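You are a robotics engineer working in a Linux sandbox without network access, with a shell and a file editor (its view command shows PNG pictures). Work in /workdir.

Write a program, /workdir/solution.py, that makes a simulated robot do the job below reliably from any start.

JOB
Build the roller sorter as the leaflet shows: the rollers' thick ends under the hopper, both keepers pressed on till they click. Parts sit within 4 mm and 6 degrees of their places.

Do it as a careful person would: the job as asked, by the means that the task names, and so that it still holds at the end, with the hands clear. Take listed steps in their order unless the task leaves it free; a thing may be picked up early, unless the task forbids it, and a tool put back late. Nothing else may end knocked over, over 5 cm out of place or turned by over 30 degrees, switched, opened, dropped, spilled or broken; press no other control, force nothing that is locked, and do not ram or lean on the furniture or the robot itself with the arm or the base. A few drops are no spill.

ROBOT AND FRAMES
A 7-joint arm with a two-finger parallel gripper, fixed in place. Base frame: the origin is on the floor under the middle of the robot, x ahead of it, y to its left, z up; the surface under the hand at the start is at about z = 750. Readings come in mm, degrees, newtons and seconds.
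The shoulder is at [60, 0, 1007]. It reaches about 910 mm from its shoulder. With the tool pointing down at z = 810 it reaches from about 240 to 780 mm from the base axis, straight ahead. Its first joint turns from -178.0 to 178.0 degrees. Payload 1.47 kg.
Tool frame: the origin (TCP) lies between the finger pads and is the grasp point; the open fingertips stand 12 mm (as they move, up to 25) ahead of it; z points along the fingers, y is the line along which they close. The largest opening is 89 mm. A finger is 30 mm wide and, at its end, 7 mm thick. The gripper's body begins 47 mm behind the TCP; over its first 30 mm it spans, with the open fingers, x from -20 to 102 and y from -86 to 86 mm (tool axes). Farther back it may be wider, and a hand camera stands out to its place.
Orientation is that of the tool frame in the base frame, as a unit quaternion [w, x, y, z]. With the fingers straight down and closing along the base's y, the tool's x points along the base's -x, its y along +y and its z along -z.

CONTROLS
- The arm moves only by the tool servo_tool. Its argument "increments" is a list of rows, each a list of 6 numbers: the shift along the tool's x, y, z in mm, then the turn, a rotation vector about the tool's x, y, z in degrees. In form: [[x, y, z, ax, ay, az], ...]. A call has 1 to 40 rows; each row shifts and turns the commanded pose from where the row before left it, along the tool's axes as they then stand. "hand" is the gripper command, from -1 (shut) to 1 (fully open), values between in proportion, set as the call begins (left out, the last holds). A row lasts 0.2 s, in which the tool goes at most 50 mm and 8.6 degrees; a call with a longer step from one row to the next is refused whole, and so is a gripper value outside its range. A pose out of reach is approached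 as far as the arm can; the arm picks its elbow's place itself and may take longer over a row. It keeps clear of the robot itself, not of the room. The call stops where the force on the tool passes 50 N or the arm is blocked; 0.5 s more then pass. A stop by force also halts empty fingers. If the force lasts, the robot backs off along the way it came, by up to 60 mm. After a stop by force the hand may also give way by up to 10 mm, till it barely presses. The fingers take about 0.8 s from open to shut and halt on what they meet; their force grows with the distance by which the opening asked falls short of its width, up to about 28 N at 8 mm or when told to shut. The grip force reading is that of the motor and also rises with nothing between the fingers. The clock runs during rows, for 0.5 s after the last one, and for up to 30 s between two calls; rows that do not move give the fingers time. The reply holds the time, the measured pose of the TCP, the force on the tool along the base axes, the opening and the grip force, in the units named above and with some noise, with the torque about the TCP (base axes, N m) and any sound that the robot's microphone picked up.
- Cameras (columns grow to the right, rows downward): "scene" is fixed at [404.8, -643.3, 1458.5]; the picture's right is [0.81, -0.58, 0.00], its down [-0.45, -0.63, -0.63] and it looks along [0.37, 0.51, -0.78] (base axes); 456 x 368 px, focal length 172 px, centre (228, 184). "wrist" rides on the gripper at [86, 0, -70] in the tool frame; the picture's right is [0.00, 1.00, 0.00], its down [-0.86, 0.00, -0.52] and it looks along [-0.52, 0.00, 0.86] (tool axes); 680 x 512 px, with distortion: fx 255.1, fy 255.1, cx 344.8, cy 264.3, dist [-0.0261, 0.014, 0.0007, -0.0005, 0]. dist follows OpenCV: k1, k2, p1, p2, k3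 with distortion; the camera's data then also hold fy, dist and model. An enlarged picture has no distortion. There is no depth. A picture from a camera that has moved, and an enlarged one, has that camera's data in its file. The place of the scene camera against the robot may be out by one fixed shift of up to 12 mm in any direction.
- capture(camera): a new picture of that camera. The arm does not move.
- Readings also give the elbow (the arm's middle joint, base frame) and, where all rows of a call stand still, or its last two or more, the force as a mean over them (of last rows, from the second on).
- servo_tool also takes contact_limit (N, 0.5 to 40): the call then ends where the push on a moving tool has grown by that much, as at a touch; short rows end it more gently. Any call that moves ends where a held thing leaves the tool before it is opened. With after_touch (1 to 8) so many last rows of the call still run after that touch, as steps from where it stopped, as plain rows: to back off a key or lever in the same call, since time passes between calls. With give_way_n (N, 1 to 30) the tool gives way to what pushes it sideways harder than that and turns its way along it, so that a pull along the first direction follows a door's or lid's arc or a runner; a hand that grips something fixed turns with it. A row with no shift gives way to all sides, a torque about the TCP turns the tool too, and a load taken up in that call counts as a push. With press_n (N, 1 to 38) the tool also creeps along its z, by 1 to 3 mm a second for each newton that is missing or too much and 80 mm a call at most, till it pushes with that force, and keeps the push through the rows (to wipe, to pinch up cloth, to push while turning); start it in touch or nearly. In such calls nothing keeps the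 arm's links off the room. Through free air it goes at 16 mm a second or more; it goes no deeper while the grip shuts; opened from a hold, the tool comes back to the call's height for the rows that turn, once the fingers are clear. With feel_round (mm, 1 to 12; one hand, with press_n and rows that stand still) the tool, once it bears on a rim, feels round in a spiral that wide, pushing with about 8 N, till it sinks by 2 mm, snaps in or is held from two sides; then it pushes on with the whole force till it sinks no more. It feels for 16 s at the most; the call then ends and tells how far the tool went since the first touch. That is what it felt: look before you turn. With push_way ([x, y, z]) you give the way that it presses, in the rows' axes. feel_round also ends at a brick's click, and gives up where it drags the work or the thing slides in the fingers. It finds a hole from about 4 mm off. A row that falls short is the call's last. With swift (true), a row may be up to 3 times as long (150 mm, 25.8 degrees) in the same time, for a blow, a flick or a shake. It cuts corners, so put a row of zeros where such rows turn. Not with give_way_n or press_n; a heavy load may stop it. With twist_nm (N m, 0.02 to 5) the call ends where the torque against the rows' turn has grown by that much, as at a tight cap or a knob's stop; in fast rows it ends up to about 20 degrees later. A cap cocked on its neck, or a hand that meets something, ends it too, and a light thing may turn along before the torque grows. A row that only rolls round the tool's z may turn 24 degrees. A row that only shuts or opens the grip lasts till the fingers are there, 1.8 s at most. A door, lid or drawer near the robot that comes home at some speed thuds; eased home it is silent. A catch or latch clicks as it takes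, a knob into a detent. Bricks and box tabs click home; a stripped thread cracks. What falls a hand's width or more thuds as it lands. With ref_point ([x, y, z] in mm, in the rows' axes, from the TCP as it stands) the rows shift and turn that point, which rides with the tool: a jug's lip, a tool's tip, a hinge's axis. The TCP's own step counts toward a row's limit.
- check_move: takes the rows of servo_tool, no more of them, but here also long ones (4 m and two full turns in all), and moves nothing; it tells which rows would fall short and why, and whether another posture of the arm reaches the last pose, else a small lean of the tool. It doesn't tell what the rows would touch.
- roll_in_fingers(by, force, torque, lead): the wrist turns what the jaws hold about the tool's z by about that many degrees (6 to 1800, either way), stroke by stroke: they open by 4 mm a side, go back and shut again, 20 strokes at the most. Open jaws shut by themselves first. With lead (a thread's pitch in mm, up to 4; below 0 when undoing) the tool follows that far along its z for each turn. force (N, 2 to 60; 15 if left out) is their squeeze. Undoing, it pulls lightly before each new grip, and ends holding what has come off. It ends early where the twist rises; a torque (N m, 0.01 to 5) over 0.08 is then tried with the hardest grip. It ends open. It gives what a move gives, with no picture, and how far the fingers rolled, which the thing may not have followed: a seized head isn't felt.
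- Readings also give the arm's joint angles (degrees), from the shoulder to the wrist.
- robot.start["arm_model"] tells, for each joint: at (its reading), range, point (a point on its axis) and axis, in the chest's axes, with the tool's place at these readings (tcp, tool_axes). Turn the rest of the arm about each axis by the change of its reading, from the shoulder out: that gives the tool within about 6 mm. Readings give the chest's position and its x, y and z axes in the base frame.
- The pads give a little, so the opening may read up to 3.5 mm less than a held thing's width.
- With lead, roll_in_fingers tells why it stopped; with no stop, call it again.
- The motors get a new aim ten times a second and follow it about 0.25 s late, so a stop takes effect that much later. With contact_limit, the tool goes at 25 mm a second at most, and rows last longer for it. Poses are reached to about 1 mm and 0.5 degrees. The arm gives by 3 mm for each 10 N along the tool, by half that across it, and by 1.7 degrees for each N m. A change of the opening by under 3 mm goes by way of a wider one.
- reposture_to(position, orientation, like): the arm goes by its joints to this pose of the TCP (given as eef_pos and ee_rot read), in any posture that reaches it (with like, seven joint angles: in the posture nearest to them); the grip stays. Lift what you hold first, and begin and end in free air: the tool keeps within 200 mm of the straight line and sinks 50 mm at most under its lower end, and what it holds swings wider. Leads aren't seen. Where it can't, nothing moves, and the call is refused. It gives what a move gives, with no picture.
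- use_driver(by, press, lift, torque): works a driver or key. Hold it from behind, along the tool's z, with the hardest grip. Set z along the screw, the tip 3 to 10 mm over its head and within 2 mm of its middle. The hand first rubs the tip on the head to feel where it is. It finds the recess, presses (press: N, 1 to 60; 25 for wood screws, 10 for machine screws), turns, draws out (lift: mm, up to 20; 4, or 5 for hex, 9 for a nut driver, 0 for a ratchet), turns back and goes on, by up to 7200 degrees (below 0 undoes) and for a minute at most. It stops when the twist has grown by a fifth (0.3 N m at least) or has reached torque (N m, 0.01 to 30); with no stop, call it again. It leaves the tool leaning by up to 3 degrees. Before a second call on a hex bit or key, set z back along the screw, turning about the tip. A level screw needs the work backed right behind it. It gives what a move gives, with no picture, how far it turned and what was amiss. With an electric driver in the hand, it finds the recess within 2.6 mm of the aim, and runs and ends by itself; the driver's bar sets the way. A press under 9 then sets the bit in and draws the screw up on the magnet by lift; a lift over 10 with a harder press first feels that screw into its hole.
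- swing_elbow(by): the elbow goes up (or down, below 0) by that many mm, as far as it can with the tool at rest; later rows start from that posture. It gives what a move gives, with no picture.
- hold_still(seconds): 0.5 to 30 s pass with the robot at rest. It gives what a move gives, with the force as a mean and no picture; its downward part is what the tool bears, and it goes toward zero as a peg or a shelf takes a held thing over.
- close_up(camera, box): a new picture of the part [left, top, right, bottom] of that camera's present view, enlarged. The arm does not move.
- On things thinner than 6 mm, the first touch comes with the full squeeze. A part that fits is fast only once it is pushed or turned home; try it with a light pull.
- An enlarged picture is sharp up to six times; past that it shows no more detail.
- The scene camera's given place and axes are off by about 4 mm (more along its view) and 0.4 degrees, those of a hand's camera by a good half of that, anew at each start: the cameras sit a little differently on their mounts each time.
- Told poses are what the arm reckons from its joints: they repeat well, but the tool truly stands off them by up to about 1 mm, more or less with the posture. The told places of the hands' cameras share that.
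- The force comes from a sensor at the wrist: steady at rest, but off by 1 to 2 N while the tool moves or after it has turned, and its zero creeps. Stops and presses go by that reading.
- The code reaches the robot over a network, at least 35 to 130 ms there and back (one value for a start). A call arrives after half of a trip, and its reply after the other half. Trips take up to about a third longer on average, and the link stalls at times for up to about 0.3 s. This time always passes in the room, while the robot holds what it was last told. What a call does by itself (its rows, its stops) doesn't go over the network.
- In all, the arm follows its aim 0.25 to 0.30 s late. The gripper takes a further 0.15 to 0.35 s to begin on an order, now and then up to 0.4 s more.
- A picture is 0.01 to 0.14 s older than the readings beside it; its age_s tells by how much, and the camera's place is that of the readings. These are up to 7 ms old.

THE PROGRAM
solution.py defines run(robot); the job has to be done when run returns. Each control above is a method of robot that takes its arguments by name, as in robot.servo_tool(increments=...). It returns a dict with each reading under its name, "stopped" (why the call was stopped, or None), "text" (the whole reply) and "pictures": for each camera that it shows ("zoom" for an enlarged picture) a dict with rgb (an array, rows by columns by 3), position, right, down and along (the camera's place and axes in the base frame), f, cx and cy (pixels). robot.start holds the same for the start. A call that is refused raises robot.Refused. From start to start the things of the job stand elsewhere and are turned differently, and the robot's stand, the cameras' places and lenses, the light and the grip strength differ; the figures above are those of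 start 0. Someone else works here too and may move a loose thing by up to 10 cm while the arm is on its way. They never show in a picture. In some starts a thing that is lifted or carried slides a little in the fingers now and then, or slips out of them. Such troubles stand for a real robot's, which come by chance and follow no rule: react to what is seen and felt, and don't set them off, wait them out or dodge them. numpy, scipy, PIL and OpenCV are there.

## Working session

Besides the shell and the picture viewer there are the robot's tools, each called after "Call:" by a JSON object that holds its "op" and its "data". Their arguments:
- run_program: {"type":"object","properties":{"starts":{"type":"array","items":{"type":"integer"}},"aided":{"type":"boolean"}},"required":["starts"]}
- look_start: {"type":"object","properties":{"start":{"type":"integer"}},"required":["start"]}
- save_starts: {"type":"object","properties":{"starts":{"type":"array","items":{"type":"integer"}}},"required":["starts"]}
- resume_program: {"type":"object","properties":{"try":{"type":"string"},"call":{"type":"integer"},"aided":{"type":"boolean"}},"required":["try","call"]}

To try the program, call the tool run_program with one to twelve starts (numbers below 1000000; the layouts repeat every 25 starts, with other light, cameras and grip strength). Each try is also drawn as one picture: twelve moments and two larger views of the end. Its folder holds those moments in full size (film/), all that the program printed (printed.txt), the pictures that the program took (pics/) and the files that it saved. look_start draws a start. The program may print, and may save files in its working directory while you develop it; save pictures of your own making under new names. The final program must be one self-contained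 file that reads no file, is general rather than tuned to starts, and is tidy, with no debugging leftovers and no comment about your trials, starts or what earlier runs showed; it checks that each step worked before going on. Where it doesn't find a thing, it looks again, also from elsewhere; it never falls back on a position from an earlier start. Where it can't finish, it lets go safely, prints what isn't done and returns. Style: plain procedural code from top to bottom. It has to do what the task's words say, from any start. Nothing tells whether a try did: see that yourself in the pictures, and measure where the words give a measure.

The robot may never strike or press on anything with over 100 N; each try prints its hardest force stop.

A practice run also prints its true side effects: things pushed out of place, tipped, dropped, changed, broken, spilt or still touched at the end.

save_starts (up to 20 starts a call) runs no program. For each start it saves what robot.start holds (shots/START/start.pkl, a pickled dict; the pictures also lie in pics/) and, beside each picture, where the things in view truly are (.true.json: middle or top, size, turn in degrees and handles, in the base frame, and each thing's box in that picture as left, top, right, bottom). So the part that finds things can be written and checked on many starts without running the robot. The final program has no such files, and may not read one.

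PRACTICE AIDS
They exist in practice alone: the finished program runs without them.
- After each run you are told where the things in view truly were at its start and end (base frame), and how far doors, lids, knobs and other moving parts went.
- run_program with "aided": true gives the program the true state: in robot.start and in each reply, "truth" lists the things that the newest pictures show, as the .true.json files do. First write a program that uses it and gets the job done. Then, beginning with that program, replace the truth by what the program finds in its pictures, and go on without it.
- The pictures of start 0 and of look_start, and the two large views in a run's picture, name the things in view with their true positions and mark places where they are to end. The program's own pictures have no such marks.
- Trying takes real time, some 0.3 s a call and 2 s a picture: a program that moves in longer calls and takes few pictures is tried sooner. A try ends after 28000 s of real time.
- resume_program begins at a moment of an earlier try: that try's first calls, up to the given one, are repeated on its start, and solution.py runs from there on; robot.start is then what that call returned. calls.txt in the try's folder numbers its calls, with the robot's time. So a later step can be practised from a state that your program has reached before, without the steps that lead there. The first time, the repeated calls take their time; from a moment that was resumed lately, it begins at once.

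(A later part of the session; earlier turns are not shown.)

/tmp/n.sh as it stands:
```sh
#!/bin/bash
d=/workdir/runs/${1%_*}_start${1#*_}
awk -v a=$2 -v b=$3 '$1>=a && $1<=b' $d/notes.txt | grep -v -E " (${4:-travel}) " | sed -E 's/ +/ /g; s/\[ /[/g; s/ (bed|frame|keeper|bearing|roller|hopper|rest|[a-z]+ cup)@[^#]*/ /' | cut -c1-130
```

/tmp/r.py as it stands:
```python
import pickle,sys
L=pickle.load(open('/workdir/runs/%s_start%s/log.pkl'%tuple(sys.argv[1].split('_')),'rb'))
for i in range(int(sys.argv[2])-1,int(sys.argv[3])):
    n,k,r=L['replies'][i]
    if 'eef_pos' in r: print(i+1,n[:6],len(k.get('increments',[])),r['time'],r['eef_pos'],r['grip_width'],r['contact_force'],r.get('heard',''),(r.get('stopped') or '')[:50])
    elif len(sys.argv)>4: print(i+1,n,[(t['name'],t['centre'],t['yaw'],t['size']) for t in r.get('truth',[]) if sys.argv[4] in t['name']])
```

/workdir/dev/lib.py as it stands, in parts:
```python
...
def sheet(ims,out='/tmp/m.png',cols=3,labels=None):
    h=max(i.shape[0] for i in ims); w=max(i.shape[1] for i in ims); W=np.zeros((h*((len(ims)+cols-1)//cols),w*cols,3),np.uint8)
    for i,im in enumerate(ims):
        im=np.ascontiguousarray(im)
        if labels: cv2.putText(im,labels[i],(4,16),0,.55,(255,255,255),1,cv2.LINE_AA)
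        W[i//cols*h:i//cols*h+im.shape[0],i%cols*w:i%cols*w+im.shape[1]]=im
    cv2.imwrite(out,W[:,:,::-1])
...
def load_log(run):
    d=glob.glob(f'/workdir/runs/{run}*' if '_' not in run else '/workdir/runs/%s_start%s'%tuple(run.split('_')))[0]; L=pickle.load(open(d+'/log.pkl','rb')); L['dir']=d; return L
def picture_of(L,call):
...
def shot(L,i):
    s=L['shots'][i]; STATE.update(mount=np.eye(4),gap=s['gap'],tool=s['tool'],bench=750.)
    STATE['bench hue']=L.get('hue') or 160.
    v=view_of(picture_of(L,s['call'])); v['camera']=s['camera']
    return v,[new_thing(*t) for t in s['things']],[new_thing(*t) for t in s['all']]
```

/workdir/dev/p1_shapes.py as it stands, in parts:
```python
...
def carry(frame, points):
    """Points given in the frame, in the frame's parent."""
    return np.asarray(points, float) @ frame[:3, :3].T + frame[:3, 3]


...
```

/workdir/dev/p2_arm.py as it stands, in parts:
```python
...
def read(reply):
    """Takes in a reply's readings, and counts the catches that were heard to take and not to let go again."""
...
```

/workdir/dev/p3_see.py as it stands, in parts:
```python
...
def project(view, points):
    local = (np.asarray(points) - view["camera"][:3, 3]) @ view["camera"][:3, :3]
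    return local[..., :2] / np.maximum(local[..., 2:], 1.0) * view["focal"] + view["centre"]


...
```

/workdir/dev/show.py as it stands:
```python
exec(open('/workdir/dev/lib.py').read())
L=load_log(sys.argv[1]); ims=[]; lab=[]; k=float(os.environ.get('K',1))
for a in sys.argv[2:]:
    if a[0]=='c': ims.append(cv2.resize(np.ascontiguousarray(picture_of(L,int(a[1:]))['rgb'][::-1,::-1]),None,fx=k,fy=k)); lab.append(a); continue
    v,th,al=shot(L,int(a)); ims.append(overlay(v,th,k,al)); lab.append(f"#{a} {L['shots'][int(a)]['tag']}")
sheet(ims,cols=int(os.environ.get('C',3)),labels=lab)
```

Call:
{"op": "run_program", "data": {"starts": [160,161,162,177,179,176], "aided": true}}

```text
start 160: the program ran to its end; ended at 567 s after 369 calls; force stops 0; side effects: none; picture: runs/016_start160/film.png
truly, at the start (base frame, mm): sorter bed middle [395.0, 10.0, 817.0], turned -85.0 degrees; red catch cup middle [821.0, -324.0, 771.0], turned 34.0 degrees; green catch cup middle [628.0, -92.0, 771.0], turned -10.0 degrees; yellow catch cup middle [654.0, -430.0, 771.0], turned -106.0 degrees; end frame middle [469.0, 215.0, 796.0], turned -66.0 degrees; bronze bearing middle [650.0, 141.0, 760.0], turned 120.0 degrees; bronze bearing middle [590.0, -3.0, 760.0], turned 10.0 degrees; end frame middle [647.0, 316.0, 796.0], turned -125.0 degrees; bronze bearing middle [421.0, 322.0, 760.0], turned -15.0 degrees; stepped roller middle [562.0, -247.0, 773.0], turned 84.0 degrees; stepped roller middle [555.0, -309.0, 773.0], turned 84.0 degrees; blue hopper middle [747.0, 189.0, 772.0], turned -176.0 degrees; orange keeper middle [542.0, 346.0, 756.0], turned -67.0 degrees; orange keeper middle [718.0, 77.0, 756.0], turned 91.0 degrees
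truly, at the end (base frame, mm): sorter bed middle [395.0, 10.0, 817.0], turned -85.0 degrees; red catch cup middle [390.0, 72.0, 779.0], turned 95.0 degrees; green catch cup middle [395.0, 10.0, 779.0], turned -85.0 degrees; yellow catch cup middle [401.0, -53.0, 779.0], turned -85.0 degrees; end frame middle [386.0, 121.0, 804.0], turned -85.0 degrees; bronze bearing middle [425.0, -100.0, 830.0], turned 95.0 degrees; end frame middle [405.0, -102.0, 805.0], turned -85.0 degrees; bronze bearing middle [385.0, -103.0, 830.0], turned 95.0 degrees; bronze bearing middle [406.0, 123.0, 830.0], turned -85.0 degrees; stepped roller middle [416.0, 19.0, 833.0], turned 5.0 degrees; stepped roller middle [374.0, 16.0, 833.0], turned 5.0 degrees; blue hopper middle [410.0, 80.0, 875.0], turned -85.0 degrees; orange keeper middle [386.0, 121.0, 846.0], turned -86.0 degrees; orange keeper middle [405.0, -102.0, 846.0], turned -85.0 degrees; roller rest middle [565.0, -278.0, 763.0], turned -6.0 degrees
truly, parts that move: second cardboard box left flap turns from -90 (shut) to 60 (open) degrees: 7 at the start, 7 to 7 on the way, 7 at the end
The sorter is built.
calls 369 cpu 90 161 STOPPED servo_tool stopped|323 HEARD snap|340 HEARD snap|358 STOPPED servo_tool stopped

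start 161: the program ran to its end; ended at 390 s after 154 calls; force stops 0; side effects: none; picture: runs/016_start161/film.png
truly, at the start (base frame, mm): sorter bed middle [709.0, 108.0, 817.0], turned -108.0 degrees; red catch cup middle [407.0, -361.0, 771.0], turned -7.0 degrees; green catch cup middle [296.0, -155.0, 771.0], turned -55.0 degrees; yellow catch cup middle [556.0, -358.0, 771.0], turned 28.0 degrees; end frame middle [526.0, 268.0, 796.0], turned -95.0 degrees; bronze bearing middle [364.0, 474.0, 760.0], turned -81.0 degrees; bronze bearing middle [329.0, 288.0, 760.0], turned -137.0 degrees; end frame middle [542.0, 382.0, 796.0], turned -84.0 degrees; bronze bearing middle [555.0, 504.0, 760.0], turned -48.0 degrees; bronze bearing middle [484.0, 68.0, 760.0], turned -30.0 degrees; stepped roller middle [633.0, -163.0, 773.0], turned 99.0 degrees; stepped roller middle [643.0, -224.0, 773.0], turned 99.0 degrees; blue hopper middle [752.0, 349.0, 772.0], turned 59.0 degrees; orange keeper middle [502.0, 201.0, 756.0], turned 117.0 degrees; orange keeper middle [679.0, 459.0, 756.0], turned -180.0 degrees; roller rest middle [644.0, -192.0, 763.0], turned 9.0 degrees
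truly, at the end (base frame, mm): sorter bed middle [630.0, 148.0, 817.0], turned -107.0 degrees; red catch cup middle [551.0, 127.0, 794.0], turned 102.0 degrees; green catch cup middle [296.0, -155.0, 771.0], turned -55.0 degrees; yellow catch cup middle [556.0, -358.0, 771.0], turned 28.0 degrees; end frame middle [526.0, 268.0, 796.0], turned -95.0 degrees; bronze bearing middle [364.0, 474.0, 760.0], turned -81.0 degrees; bronze bearing middle [329.0, 288.0, 760.0], turned -137.0 degrees; end frame middle [542.0, 382.0, 796.0], turned -84.0 degrees; bronze bearing middle [555.0, 504.0, 760.0], turned -48.0 degrees; bronze bearing middle [484.0, 68.0, 760.0], turned -30.0 degrees; stepped roller middle [633.0, -163.0, 773.0], turned 99.0 degrees; stepped roller middle [643.0, -224.0, 773.0], turned 99.0 degrees; blue hopper middle [752.0, 349.0, 772.0], turned 59.0 degrees; orange keeper middle [502.0, 201.0, 756.0], turned 117.0 degrees; orange keeper middle [679.0, 459.0, 756.0], turned -180.0 degrees; leaflet middle [934.0, 70.0, 883.0], turned -90.0 degrees
Not done: red cup, green cup, yellow cup, frame, frame, bearing, bearing, bearing, bearing, roller, roller, keeper, keeper, hopper
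calls 154 cpu 204 49 STOPPED reposture_to the|49 HEARD thud|50 SLIPPED 0.00 [|52 LOST red cup|65 ASIDE red cup|70 SLID 0.52 [|76 LOST red cup|90 MISSED red cup|96 MISSED red cup|102 MISSED red cup|107 LOST red cup|121 MISSED red cup|127 MISSED red cup|133 MISSED red cup|138 LOST red cup

start 162: the program ran to its end; ended at 518 s after 336 calls; force stops 0; side effects: none; picture: runs/016_start162/film.png
truly, at the start (base frame, mm): sorter bed middle [563.0, 4.0, 817.0], turned 1.0 degrees; red catch cup middle [487.0, -363.0, 771.0], turned 119.0 degrees; green catch cup middle [455.0, -148.0, 771.0], turned 87.0 degrees; yellow catch cup middle [643.0, -350.0, 771.0], turned -16.0 degrees; end frame middle [534.0, 272.0, 796.0], turned -110.0 degrees; bronze bearing middle [419.0, 338.0, 760.0], turned 118.0 degrees; bronze bearing middle [622.0, 126.0, 760.0], turned 124.0 degrees; end frame middle [502.0, 327.0, 796.0], turned -97.0 degrees; bronze bearing middle [536.0, 191.0, 760.0], turned 71.0 degrees; bronze bearing middle [577.0, 455.0, 760.0], turned 2.0 degrees; stepped roller middle [674.0, -140.0, 773.0], turned 80.0 degrees; stepped roller middle [663.0, -201.0, 773.0], turned 80.0 degrees; blue hopper middle [746.0, 337.0, 772.0], turned -29.0 degrees; orange keeper middle [627.0, 331.0, 756.0], turned 151.0 degrees; orange keeper middle [734.0, 171.0, 756.0], turned 85.0 degrees; roller rest middle [675.0, -171.0, 763.0], turned -10.0 degrees
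truly, at the end (base frame, mm): sorter bed middle [563.0, 4.0, 817.0], turned 1.0 degrees; red catch cup middle [501.0, 4.0, 779.0], turned 0.0 degrees; green catch cup middle [563.0, 4.0, 779.0], turned -180.0 degrees; yellow catch cup middle [626.0, 5.0, 779.0], turned 1.0 degrees; end frame middle [451.0, 2.0, 804.0], turned 1.0 degrees; bronze bearing middle [676.0, 25.0, 830.0], turned -179.0 degrees; bronze bearing middle [451.0, -18.0, 830.0], turned 1.0 degrees; end frame middle [676.0, 5.0, 805.0], turned -179.0 degrees; bronze bearing middle [452.0, 23.0, 830.0], turned -179.0 degrees; bronze bearing middle [676.0, -16.0, 830.0], turned -179.0 degrees; stepped roller middle [557.0, 24.0, 833.0], turned 91.0 degrees; stepped roller middle [557.0, -17.0, 833.0], turned 91.0 degrees; blue hopper middle [746.0, 337.0, 772.0], turned -29.0 degrees; orange keeper middle [627.0, 331.0, 756.0], turned 151.0 degrees; orange keeper middle [452.0, 2.0, 846.0], turned -180.0 degrees; roller rest middle [675.0, -171.0, 763.0], turned -10.0 degrees
truly, parts that move: second cardboard box left flap turns from -90 (shut) to 60 (open) degrees: 7 at the start, 7 to 7 on the way, 7 at the end
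Not done: keeper, keeper, hopper
calls 336 cpu 72 52 SLID 0.90 [-0.41|134 SLID 0.98 [-0.27|183 STUCK bearing|286 STOPPED reposture_to the|286 HEARD thud|287 SLIPPED 0.00 [|289 LOST keeper|316 PRESSED -8.29 [-0.2|322 PRESSED -8.29 [|328 PRESSED -8.39 [0.2

start 177: the program ran to its end; ended at 593 s after 369 calls; force stops 0; side effects: none; picture: runs/016_start177/film.png
truly, at the start (base frame, mm): sorter bed middle [506.0, -90.0, 817.0], turned 23.0 degrees; red catch cup middle [732.0, -448.0, 771.0], turned 153.0 degrees; green catch cup middle [478.0, -429.0, 771.0], turned -80.0 degrees; yellow catch cup middle [627.0, -469.0, 771.0], turned 35.0 degrees; end frame middle [593.0, 128.0, 796.0], turned -69.0 degrees; bronze bearing middle [851.0, 308.0, 760.0], turned 162.0 degrees; bronze bearing middle [427.0, 355.0, 760.0], turned 112.0 degrees; end frame middle [507.0, 217.0, 796.0], turned -112.0 degrees; bronze bearing middle [706.0, 294.0, 760.0], turned 138.0 degrees; bronze bearing middle [560.0, 321.0, 760.0], turned -38.0 degrees; stepped roller middle [560.0, -276.0, 773.0], turned 79.0 degrees; stepped roller middle [548.0, -337.0, 773.0], turned 79.0 degrees; blue hopper middle [738.0, 148.0, 772.0], turned -39.0 degrees; orange keeper middle [744.0, -79.0, 756.0], turned 137.0 degrees; orange keeper middle [423.0, 93.0, 756.0], turned -134.0 degrees
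truly, at the end (base frame, mm): sorter bed middle [506.0, -90.0, 817.0], turned 23.0 degrees; red catch cup middle [448.0, -115.0, 779.0], turned 23.0 degrees; green catch cup middle [506.0, -90.0, 779.0], turned 23.0 degrees; yellow catch cup middle [563.0, -66.0, 779.0], turned -157.0 degrees; end frame middle [403.0, -133.0, 804.0], turned -157.0 degrees; bronze bearing middle [617.0, -66.0, 830.0], turned 23.0 degrees; bronze bearing middle [410.0, -152.0, 830.0], turned 23.0 degrees; end frame middle [609.0, -47.0, 805.0], turned -157.0 degrees; bronze bearing middle [602.0, -28.0, 830.0], turned 23.0 degrees; stepped roller middle [492.0, -73.0, 833.0], turned 113.0 degrees; stepped roller middle [508.0, -111.0, 833.0], turned 113.0 degrees; blue hopper middle [435.0, -97.0, 875.0], turned 23.0 degrees; orange keeper middle [609.0, -47.0, 846.0], turned -158.0 degrees; orange keeper middle [403.0, -133.0, 846.0], turned -157.0 degrees; roller rest middle [560.0, -307.0, 763.0], turned -11.0 degrees; leaflet middle [920.0, -167.0, 883.0], turned -89.0 degrees
truly, parts that move: second cardboard box left flap turns from -90 (shut) to 60 (open) degrees: 7 at the start, 7 to 7 on the way, 7 at the end; second cardboard box back flap turns from -90 (shut) to 60 (open) degrees: 4.2 at the start, 4.2 to 4.2 on the way, 4.2 at the end
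The sorter is built.
calls 369 cpu 99 58 SLID 0.96 [-1.91|63 STOPPED servo_tool stopped|132 SLID 0.95 [|176 STUCK bearing|204 SLID 0.99 [-0.83|324 HEARD snap|342 HEARD snap|360 SLID 0.94 [-1.17

start 179: the program ran to its end; ended at 509 s after 337 calls; force stops 0; side effects: none; picture: runs/016_start179/film.png
truly, at the start (base frame, mm): sorter bed middle [608.0, -54.0, 817.0], turned -2.0 degrees; red catch cup middle [719.0, -390.0, 771.0], turned -128.0 degrees; green catch cup middle [446.0, -295.0, 771.0], turned 166.0 degrees; yellow catch cup middle [453.0, -474.0, 771.0], turned 5.0 degrees; end frame middle [607.0, 227.0, 796.0], turned -109.0 degrees; bronze bearing middle [514.0, 361.0, 760.0], turned -83.0 degrees; bronze bearing middle [748.0, 179.0, 760.0], turned -118.0 degrees; end frame middle [576.0, 148.0, 796.0], turned -99.0 degrees; bronze bearing middle [438.0, 200.0, 760.0], turned 29.0 degrees; bronze bearing middle [542.0, 71.0, 760.0], turned -171.0 degrees; stepped roller middle [680.0, -201.0, 773.0], turned 92.0 degrees; stepped roller middle [683.0, -263.0, 773.0], turned 92.0 degrees; blue hopper middle [705.0, 332.0, 772.0], turned -161.0 degrees; orange keeper middle [397.0, 56.0, 756.0], turned 130.0 degrees; orange keeper middle [363.0, 259.0, 756.0], turned 151.0 degrees
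truly, at the end (base frame, mm): sorter bed middle [608.0, -54.0, 817.0], turned -2.0 degrees; red catch cup middle [545.0, -51.0, 779.0], turned -3.0 degrees; green catch cup middle [608.0, -54.0, 779.0], turned 178.0 degrees; yellow catch cup middle [671.0, -56.0, 779.0], turned -2.0 degrees; end frame middle [720.0, -59.0, 805.0], turned 178.0 degrees; bronze bearing middle [720.0, -79.0, 830.0], turned 178.0 degrees; bronze bearing middle [721.0, -39.0, 830.0], turned -2.0 degrees; end frame middle [496.0, -49.0, 804.0], turned 177.0 degrees; stepped roller middle [603.0, -33.0, 833.0], turned 87.0 degrees; stepped roller middle [600.0, -74.0, 833.0], turned 87.0 degrees; blue hopper middle [541.0, -30.0, 875.0], turned -2.0 degrees; orange keeper middle [496.0, -49.0, 846.0], turned -2.0 degrees; orange keeper middle [720.0, -59.0, 846.0], turned 178.0 degrees; roller rest middle [688.0, -231.0, 763.0], turned 2.0 degrees; leaflet middle [902.0, 80.0, 883.0], turned -88.0 degrees
truly, parts that move: second cardboard box left flap turns from -90 (shut) to 60 (open) degrees: 7 at the start, 7 to 7 on the way, 7 at the end
The sorter is built.
calls 337 cpu 81 92 SLID 0.90 [-0.96|183 STUCK bearing|290 HEARD snap|308 HEARD snap|323 SLID 0.98 [-1.51

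start 176: the program ran to its end; ended at 581 s after 368 calls; force stops 0; side effects: none; picture: runs/016_start176/film.png
truly, at the start (base frame, mm): sorter bed middle [553.0, -79.0, 817.0], turned 180.0 degrees; red catch cup middle [643.0, -502.0, 771.0], turned -14.0 degrees; green catch cup middle [441.0, -340.0, 771.0], turned -54.0 degrees; yellow catch cup middle [744.0, -137.0, 771.0], turned 97.0 degrees; end frame middle [647.0, 172.0, 796.0], turned -86.0 degrees; bronze bearing middle [765.0, 327.0, 760.0], turned 150.0 degrees; end frame middle [612.0, 241.0, 796.0], turned -63.0 degrees; bronze bearing middle [592.0, 319.0, 760.0], turned -49.0 degrees; bronze bearing middle [556.0, 382.0, 760.0], turned 171.0 degrees; stepped roller middle [723.0, -244.0, 773.0], turned 74.0 degrees; stepped roller middle [707.0, -304.0, 773.0], turned 74.0 degrees; blue hopper middle [786.0, 98.0, 772.0], turned -15.0 degrees; orange keeper middle [768.0, -15.0, 756.0], turned 155.0 degrees; orange keeper middle [588.0, 94.0, 756.0], turned 159.0 degrees
truly, at the end (base frame, mm): sorter bed middle [553.0, -79.0, 817.0], turned 180.0 degrees; red catch cup middle [616.0, -80.0, 779.0], turned 0.0 degrees; green catch cup middle [552.0, -78.0, 779.0], turned 0.0 degrees; yellow catch cup middle [490.0, -78.0, 779.0], turned 179.0 degrees; end frame middle [665.0, -80.0, 804.0], turned 180.0 degrees; bronze bearing middle [441.0, -58.0, 830.0], turned 0.0 degrees; bronze bearing middle [666.0, -100.0, 830.0], turned 0.0 degrees; end frame middle [441.0, -78.0, 805.0], turned 180.0 degrees; bronze bearing middle [666.0, -59.0, 830.0], turned 180.0 degrees; bronze bearing middle [441.0, -99.0, 830.0], turned 0.0 degrees; stepped roller middle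 [561.0, -100.0, 833.0], turned -90.0 degrees; stepped roller middle [560.0, -58.0, 833.0], turned -90.0 degrees; blue hopper middle [621.0, -100.0, 875.0], turned 180.0 degrees; orange keeper middle [665.0, -80.0, 846.0], turned 180.0 degrees; orange keeper middle [441.0, -78.0, 846.0], turned 180.0 degrees; roller rest middle [721.0, -275.0, 763.0], turned -16.0 degrees
truly, parts that move: second cardboard box left flap turns from -90 (shut) to 60 (open) degrees: 7 at the start, 7 to 7 on the way, 7 at the end; second cardboard box back flap turns from -90 (shut) to 60 (open) degrees: 4.2 at the start, 4.2 to 4.2 on the way, 4.2 at the end
The sorter is built.
calls 368 cpu 106 46 STOPPED servo_tool stopped|47 SLIPPED 0.00 [|49 LOST red cup|59 MISSED red cup|62 LOST red cup|74 REFUSED reposture_to it|80 SLID 0.99 [|146 SLID 0.99 [-0.51|294 SLID 0.61 [2.09|296 SLID 0.91 [|318 HEARD snap|338 HEARD snap|358 SLID 0.89 [-1.13
```

```bash
cd /workdir; export OMP_NUM_THREADS=1; /tmp/n.sh 016_162 278 330 "travel|down|lifted|shut" | cut -c1-100; python3 /tmp/r.py 016_162 278 312 keeper | grep -v "servo\|repost" | cut -c1-200 | head -5
```

```text
279 locate 1.00 #125
286 STOPPED reposture_to the held thing left the tool; the commanded pose is now the measured one [-
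286 HEARD thud
287 SLIPPED 0.00 [493.3 71.9 1051. ]
289 LOST 
290 seek keeper [673.75 146.18 842.82]
292 found keeper 0.90 0.00 #126
292 plan keeper 84 0.02 0.31 True [708.86 216.47 772.87]
294 locate 0.99 #127
303 sorter 0.80 #128
304 held 0.98 [0.09 0.07 0.17] [-0. -0.09 0.01] #129
304 seat 0.90 #130
304 off [-0.15 1.03 37.34] [0.09 0. -0.04]
306 held 0.98 [-0.28 0.09 -0.28] [-0.01 -0.21 0.01] #131
306 seat 0.90 #132
306 off [-0.61 0.15 14.78] [0.03 0.19 -0.02]
308 lowered -0.52 [-2.1 0.6 1.8] 0
309 held 0.97 [-0.02 -0.22 -0.02] [0.04 -0.1 -0.05] #133
309 seat 0.88 #134
309 off [0.12 -0.08 -0.45] [-0.01 0.39 -0.04]
312 after 0.99 [0.44 -0.48 0.11] [-0.07 0.44 -0.47] #135
316 PRESSED -8.29 [-0.2 0. 0.4] 0
322 PRESSED -8.29 [0.1 -0.1 0.3] 0
328 PRESSED -8.39 [0.2 0.1 0.1] 0
279 close_up [('orange keeper', [627.0, 331.0, 756.0], 151.0, [20.0, 84.0, 12.0]), ('orange keeper', [734.0, 171.0, 756.0], 85.0, [20.0, 84.0, 12.0])]
291 capture [('orange keeper', [627.0, 331.0, 756.0], 151.0, [20.0, 84.0, 12.0]), ('orange keeper', [708.0, 217.0, 756.0], -132.0, [20.0, 84.0, 12.0])]
292 close_up [('orange keeper', [627.0, 331.0, 756.0], 151.0, [20.0, 84.0, 12.0]), ('orange keeper', [708.0, 217.0, 756.0], -132.0, [20.0, 84.0, 12.0])]
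294 close_up [('orange keeper', [627.0, 331.0, 756.0], 151.0, [20.0, 84.0, 12.0]), ('orange keeper', [708.0, 217.0, 756.0], -132.0, [20.0, 84.0, 12.0])]
303 capture [('orange keeper', [627.0, 331.0, 756.0], 151.0, [20.0, 84.0, 12.0]), ('orange keeper', [452.0, 3.0, 884.0], -180.0, [20.0, 84.0, 12.0])]
```

```bash
cd /workdir; /tmp/n.sh 016_161 38 135 "travel|down|lifted|sighting" | cut -c1-110;  python3 /tmp/r.py 016_161 34 80 bed | grep -v "servo\|repost" | cut -c1-70 | uniq -f2
```

```text
40 mount [-1.83 0.02 -4.86 -0.01 -0.11 -0.08] 0.10
40 STEP red cup (-63, 0, 8)
40 plan red cup 54 0.03 0.04 True [408.45 -359.67 794.99]
42 locate 0.88 #23
46 shut 54.00 54 [-0.3 0.1 0.3]
49 STOPPED reposture_to the held thing left the tool; the commanded pose is now the measured one [1.0, 3.6, -0
49 HEARD thud
50 SLIPPED 0.00 [628.4 -207.1 958. ]
52 LOST 
53 seek red cup [462.93 -322.86 831.47]
55 found red cup 0.95 0.00 #24
55 plan red cup 54 0.08 0.04 True [497.07 -322.68 796.91]
57 locate 0.97 #25
61 shut 54.00 54 [-0.1 -0.1 0.7]
65 ASIDE 
70 SLID 0.52 [0.28 -0.07 -3.58] [0.07 -8.38 -0.05] #26
72 lowered 16.74 [-0.2 0. 0.3] 0
74 plan red cup 54 0.00 0.04 True [560. 130. 794.57]
76 locate 0.30 #27
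76 LOST 
77 seek red cup [560. 130. 771.6]
79 found red cup 0.76 0.19 #28
79 plan red cup 52 45.13 45.00 False [541.08 135.6 782.25]
82 locate 0.61 #29
82 plan red cup 52 61.49 30.00 False [557.16 106.81 776.73]
87 locate 0.56 #30
90 MISSED 
91 plan red cup 52 43.87 45.00 False [554.23 111.24 779.45]
93 locate 0.63 #31
96 MISSED 
97 plan red cup 52 59.99 30.00 False [556.79 105.06 779.84]
99 locate 0.61 #32
102 MISSED 
103 plan red cup 52 28.13 60.00 False [552.99 118.97 779.81]
107 locate 0.51 #33
107 LOST 
108 seek red cup [550.55 129.99 768.25]
110 found red cup 0.73 0.21 #34
110 plan red cup 52 45.03 45.00 False [540.53 136.33 780.55]
113 locate 0.63 #35
113 plan red cup 52 59.74 30.00 False [557.56 106.25 777.12]
118 locate 0.77 #36
121 MISSED 
122 plan red cup 52 60.00 30.00 False [551.57 127.02 776.94]
124 locate 0.64 #37
127 MISSED 
128 plan red cup 52 60.00 30.00 False [552.29 124.74 778.35]
130 locate 0.67 #38
133 MISSED 
134 plan red cup 52 30.00 60.00 False [549.8 136.18 780.04]
34 close_up [('sorter bed', [709.0, 108.0, 817.0], -108.0, [290.0, 144
42 close_up [('sorter bed', [634.0, 145.0, 817.0], -109.0, [290.0, 144
54 capture [('sorter bed', [634.0, 145.0, 817.0], -109.0, [290.0, 144.
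55 close_up [('sorter bed', [634.0, 145.0, 817.0], -109.0, [290.0, 144
70 close_up [('sorter bed', [630.0, 148.0, 817.0], -107.0, [290.0, 144
78 capture [('sorter bed', [630.0, 148.0, 817.0], -107.0, [290.0, 144.
79 close_up [('sorter bed', [630.0, 148.0, 817.0], -107.0, [290.0, 144
```

```bash
cd /workdir; export OMP_NUM_THREADS=1; python3 /tmp/r.py 016_161 33 70 | cut -c1-150 | awk 'NR<=6 || NR>=20'; /tmp/n.sh 016_161 30 70 "xx" | grep "travel\|sighting" | cut -c1-100;  K=0.55 C=3 python3 dev/show.py 016_162 125 127 c279 c294 c304 c312
```

```text
33 repost 0 54.0 [707.9, 93.2, 960.2] 88.8 [0.2, -0.4, -0.3]  
35 repost 0 57.7 [597.1, 87.7, 980.6] 88.8 [0.2, 0.4, -0.2]  
37 repost 0 60.9 [723.1, 107.7, 959.8] 88.8 [0.3, 0.1, 0.0]  
39 repost 0 64.7 [703.5, 117.1, 959.8] 88.8 [0.3, 0.2, -0.3]  
41 repost 0 75.8 [407.9, -359.8, 859.8] 88.8 [0.0, 0.0, 0.1]  
43 servo_ 2 77.9 [408.4, -359.7, 860.0] 66.0 [0.0, 0.1, 0.0]  
60 servo_ 17 107.2 [497.0, -323.3, 794.8] 66.4 [-0.2, -0.2, 0.2]  
61 servo_ 2 108.8 [497.1, -323.1, 796.1] 54.0 [-0.1, -0.1, 0.7]  
62 servo_ 4 110.2 [496.9, -323.0, 825.9] 54.0 [-0.1, 0.1, -0.3]  
63 servo_ 4 112.2 [496.5, -322.2, 940.6] 54.0 [-0.3, 0.2, -0.6]  
64 repost 0 116.2 [728.5, 169.1, 940.8] 54.0 [-0.4, -0.3, -0.1]  
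65 servo_ 4 117.7 [733.5, 163.2, 841.0] 54.0 [8.4, -4.1, 1.8]  
66 servo_ 2 119.1 [728.9, 168.2, 896.4] 54.0 [-0.2, 0.0, -0.2]  
67 repost 0 122.7 [477.4, 103.6, 1050.5] 54.0 [0.1, 0.0, -0.2]  
68 repost 0 123.9 [560.4, 129.8, 900.0] 54.0 [-0.4, 0.1, -0.6]  
69 servo_ 2 125.0 [559.5, 129.4, 845.1] 54.0 [0.0, 0.2, -0.1]  
30 travel 2 1059.96 1060.00 [-30.04 -23.34 0.02 129.06 0.01 59.28 -0.01]
32 travel 2 1060.00 960.00 [8.14 39.51 -0.02 62.09 0.02 78.4 108.9 ]
34 sighting 0.93 #19
34 travel 2 960.00 980.00 [9.21 -4.34 0.01 135.04 0.01 14.29 -0.01]
36 sighting 0.90 #20
36 travel 2 980.00 960.00 [9.23 45.56 -0.03 51.97 0.02 82.47 -0.01]
38 sighting 0.92 #21
38 travel 2 960.00 960.00 [10.32 39.52 -0.01 62.07 0.01 78.41 -108.91]
40 sighting 0.91 #22
40 travel 2 960.00 859.99 [-45.91 13.45 -0.03 118.83 0. 47.69 51.29]
47 travel 2 940.60 940.60 [14.12 52.88 -0.02 42.47 0.06 84.63 -148.09]
52 travel 2 1008.08 950.60 [-38.71 12.38 -0.03 104.32 0.01 63.3 -0.01]
55 travel 2 950.60 861.91 [-36.41 20.51 -0.04 108.34 -0.08 51.12 19.49]
62 travel 2 940.60 940.60 [14.13 52.8 -0.02 42.6 0.05 84.57 -148.09]
65 travel 3 900.60 900.60 [14.57 12.78 -0.03 112.38 0.01 54.85 -0.01]
```

View /tmp/m.png

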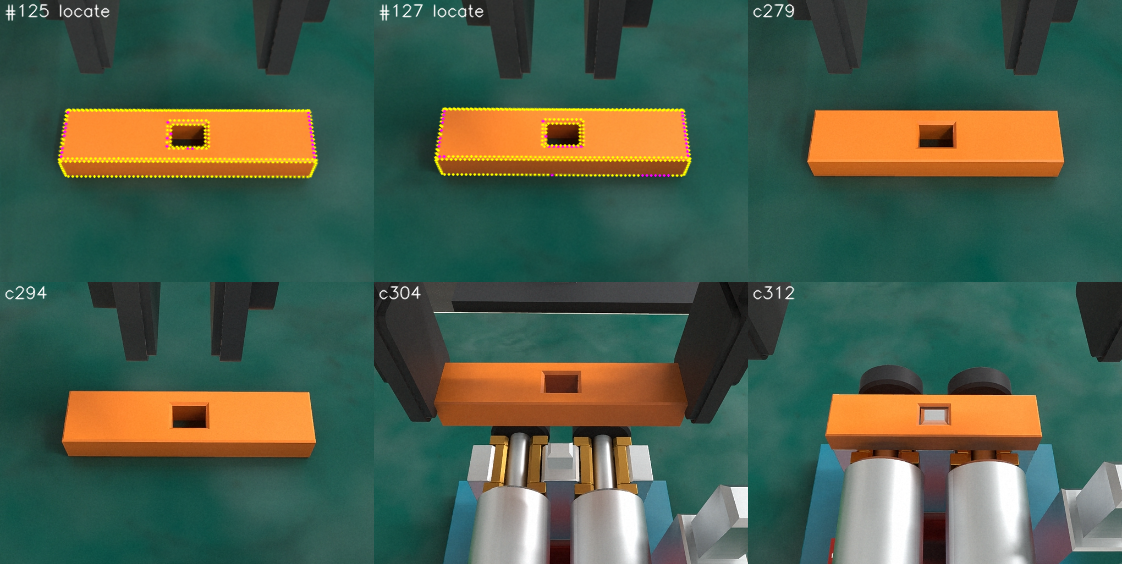

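```bash
cd /workdir; export OMP_NUM_THREADS=1; cat > /tmp/z.py <<'E'
exec(open('/workdir/dev/lib.py').read())
ims=[];lab=[]
for a in sys.argv[1:]:
    run,i=a.split(':'); L=load_log(run); v,th,al=shot(L,int(i)); T=th[0]['pose']
    rgb=picture_of(L,L['shots'][int(i)]['call'])['rgb']
    up=1 if T[2,2]>0 else -1
    s=np.sign((v['camera'][:3,3]-T[:3,3])@T[:3,0])
    src=project(v,carry(T,[[-s*14,-s*46,12],[-s*14,s*46,12],[s*22,s*46,12],[s*22,-s*46,12]])).astype(np.float32)
    M=cv2.getPerspectiveTransform(src,np.float32([[0,0],[92*7,0],[92*7,36*7],[0,36*7]]))
    ims.append(cv2.warpPerspective(rgb,M,(92*7,36*7),flags=cv2.INTER_CUBIC)); lab.append(a)
sheet(ims,cols=2,labels=lab)
E
grep -h "locate.*keeper\|after.*keeper" runs/014_start156/notes.txt runs/015_start159/notes.txt | sed -E 's/ +/ /g' | awk '{print $1,$2,$3,$NF}' | tr '\n' ';'; python3 /tmp/z.py 016_162:125 016_162:127 016_162:135 016_162:126
```

```text
291 locate 0.98 #125;305 locate 0.98 #127;324 after 0.98 #133;328 locate 0.83 #134;347 after 0.76 #140;432 locate 0.87 #127;449 locate 0.97 #129;466 after 0.98 #135;470 locate 0.99 #136;486 after 0.98 #142;
```

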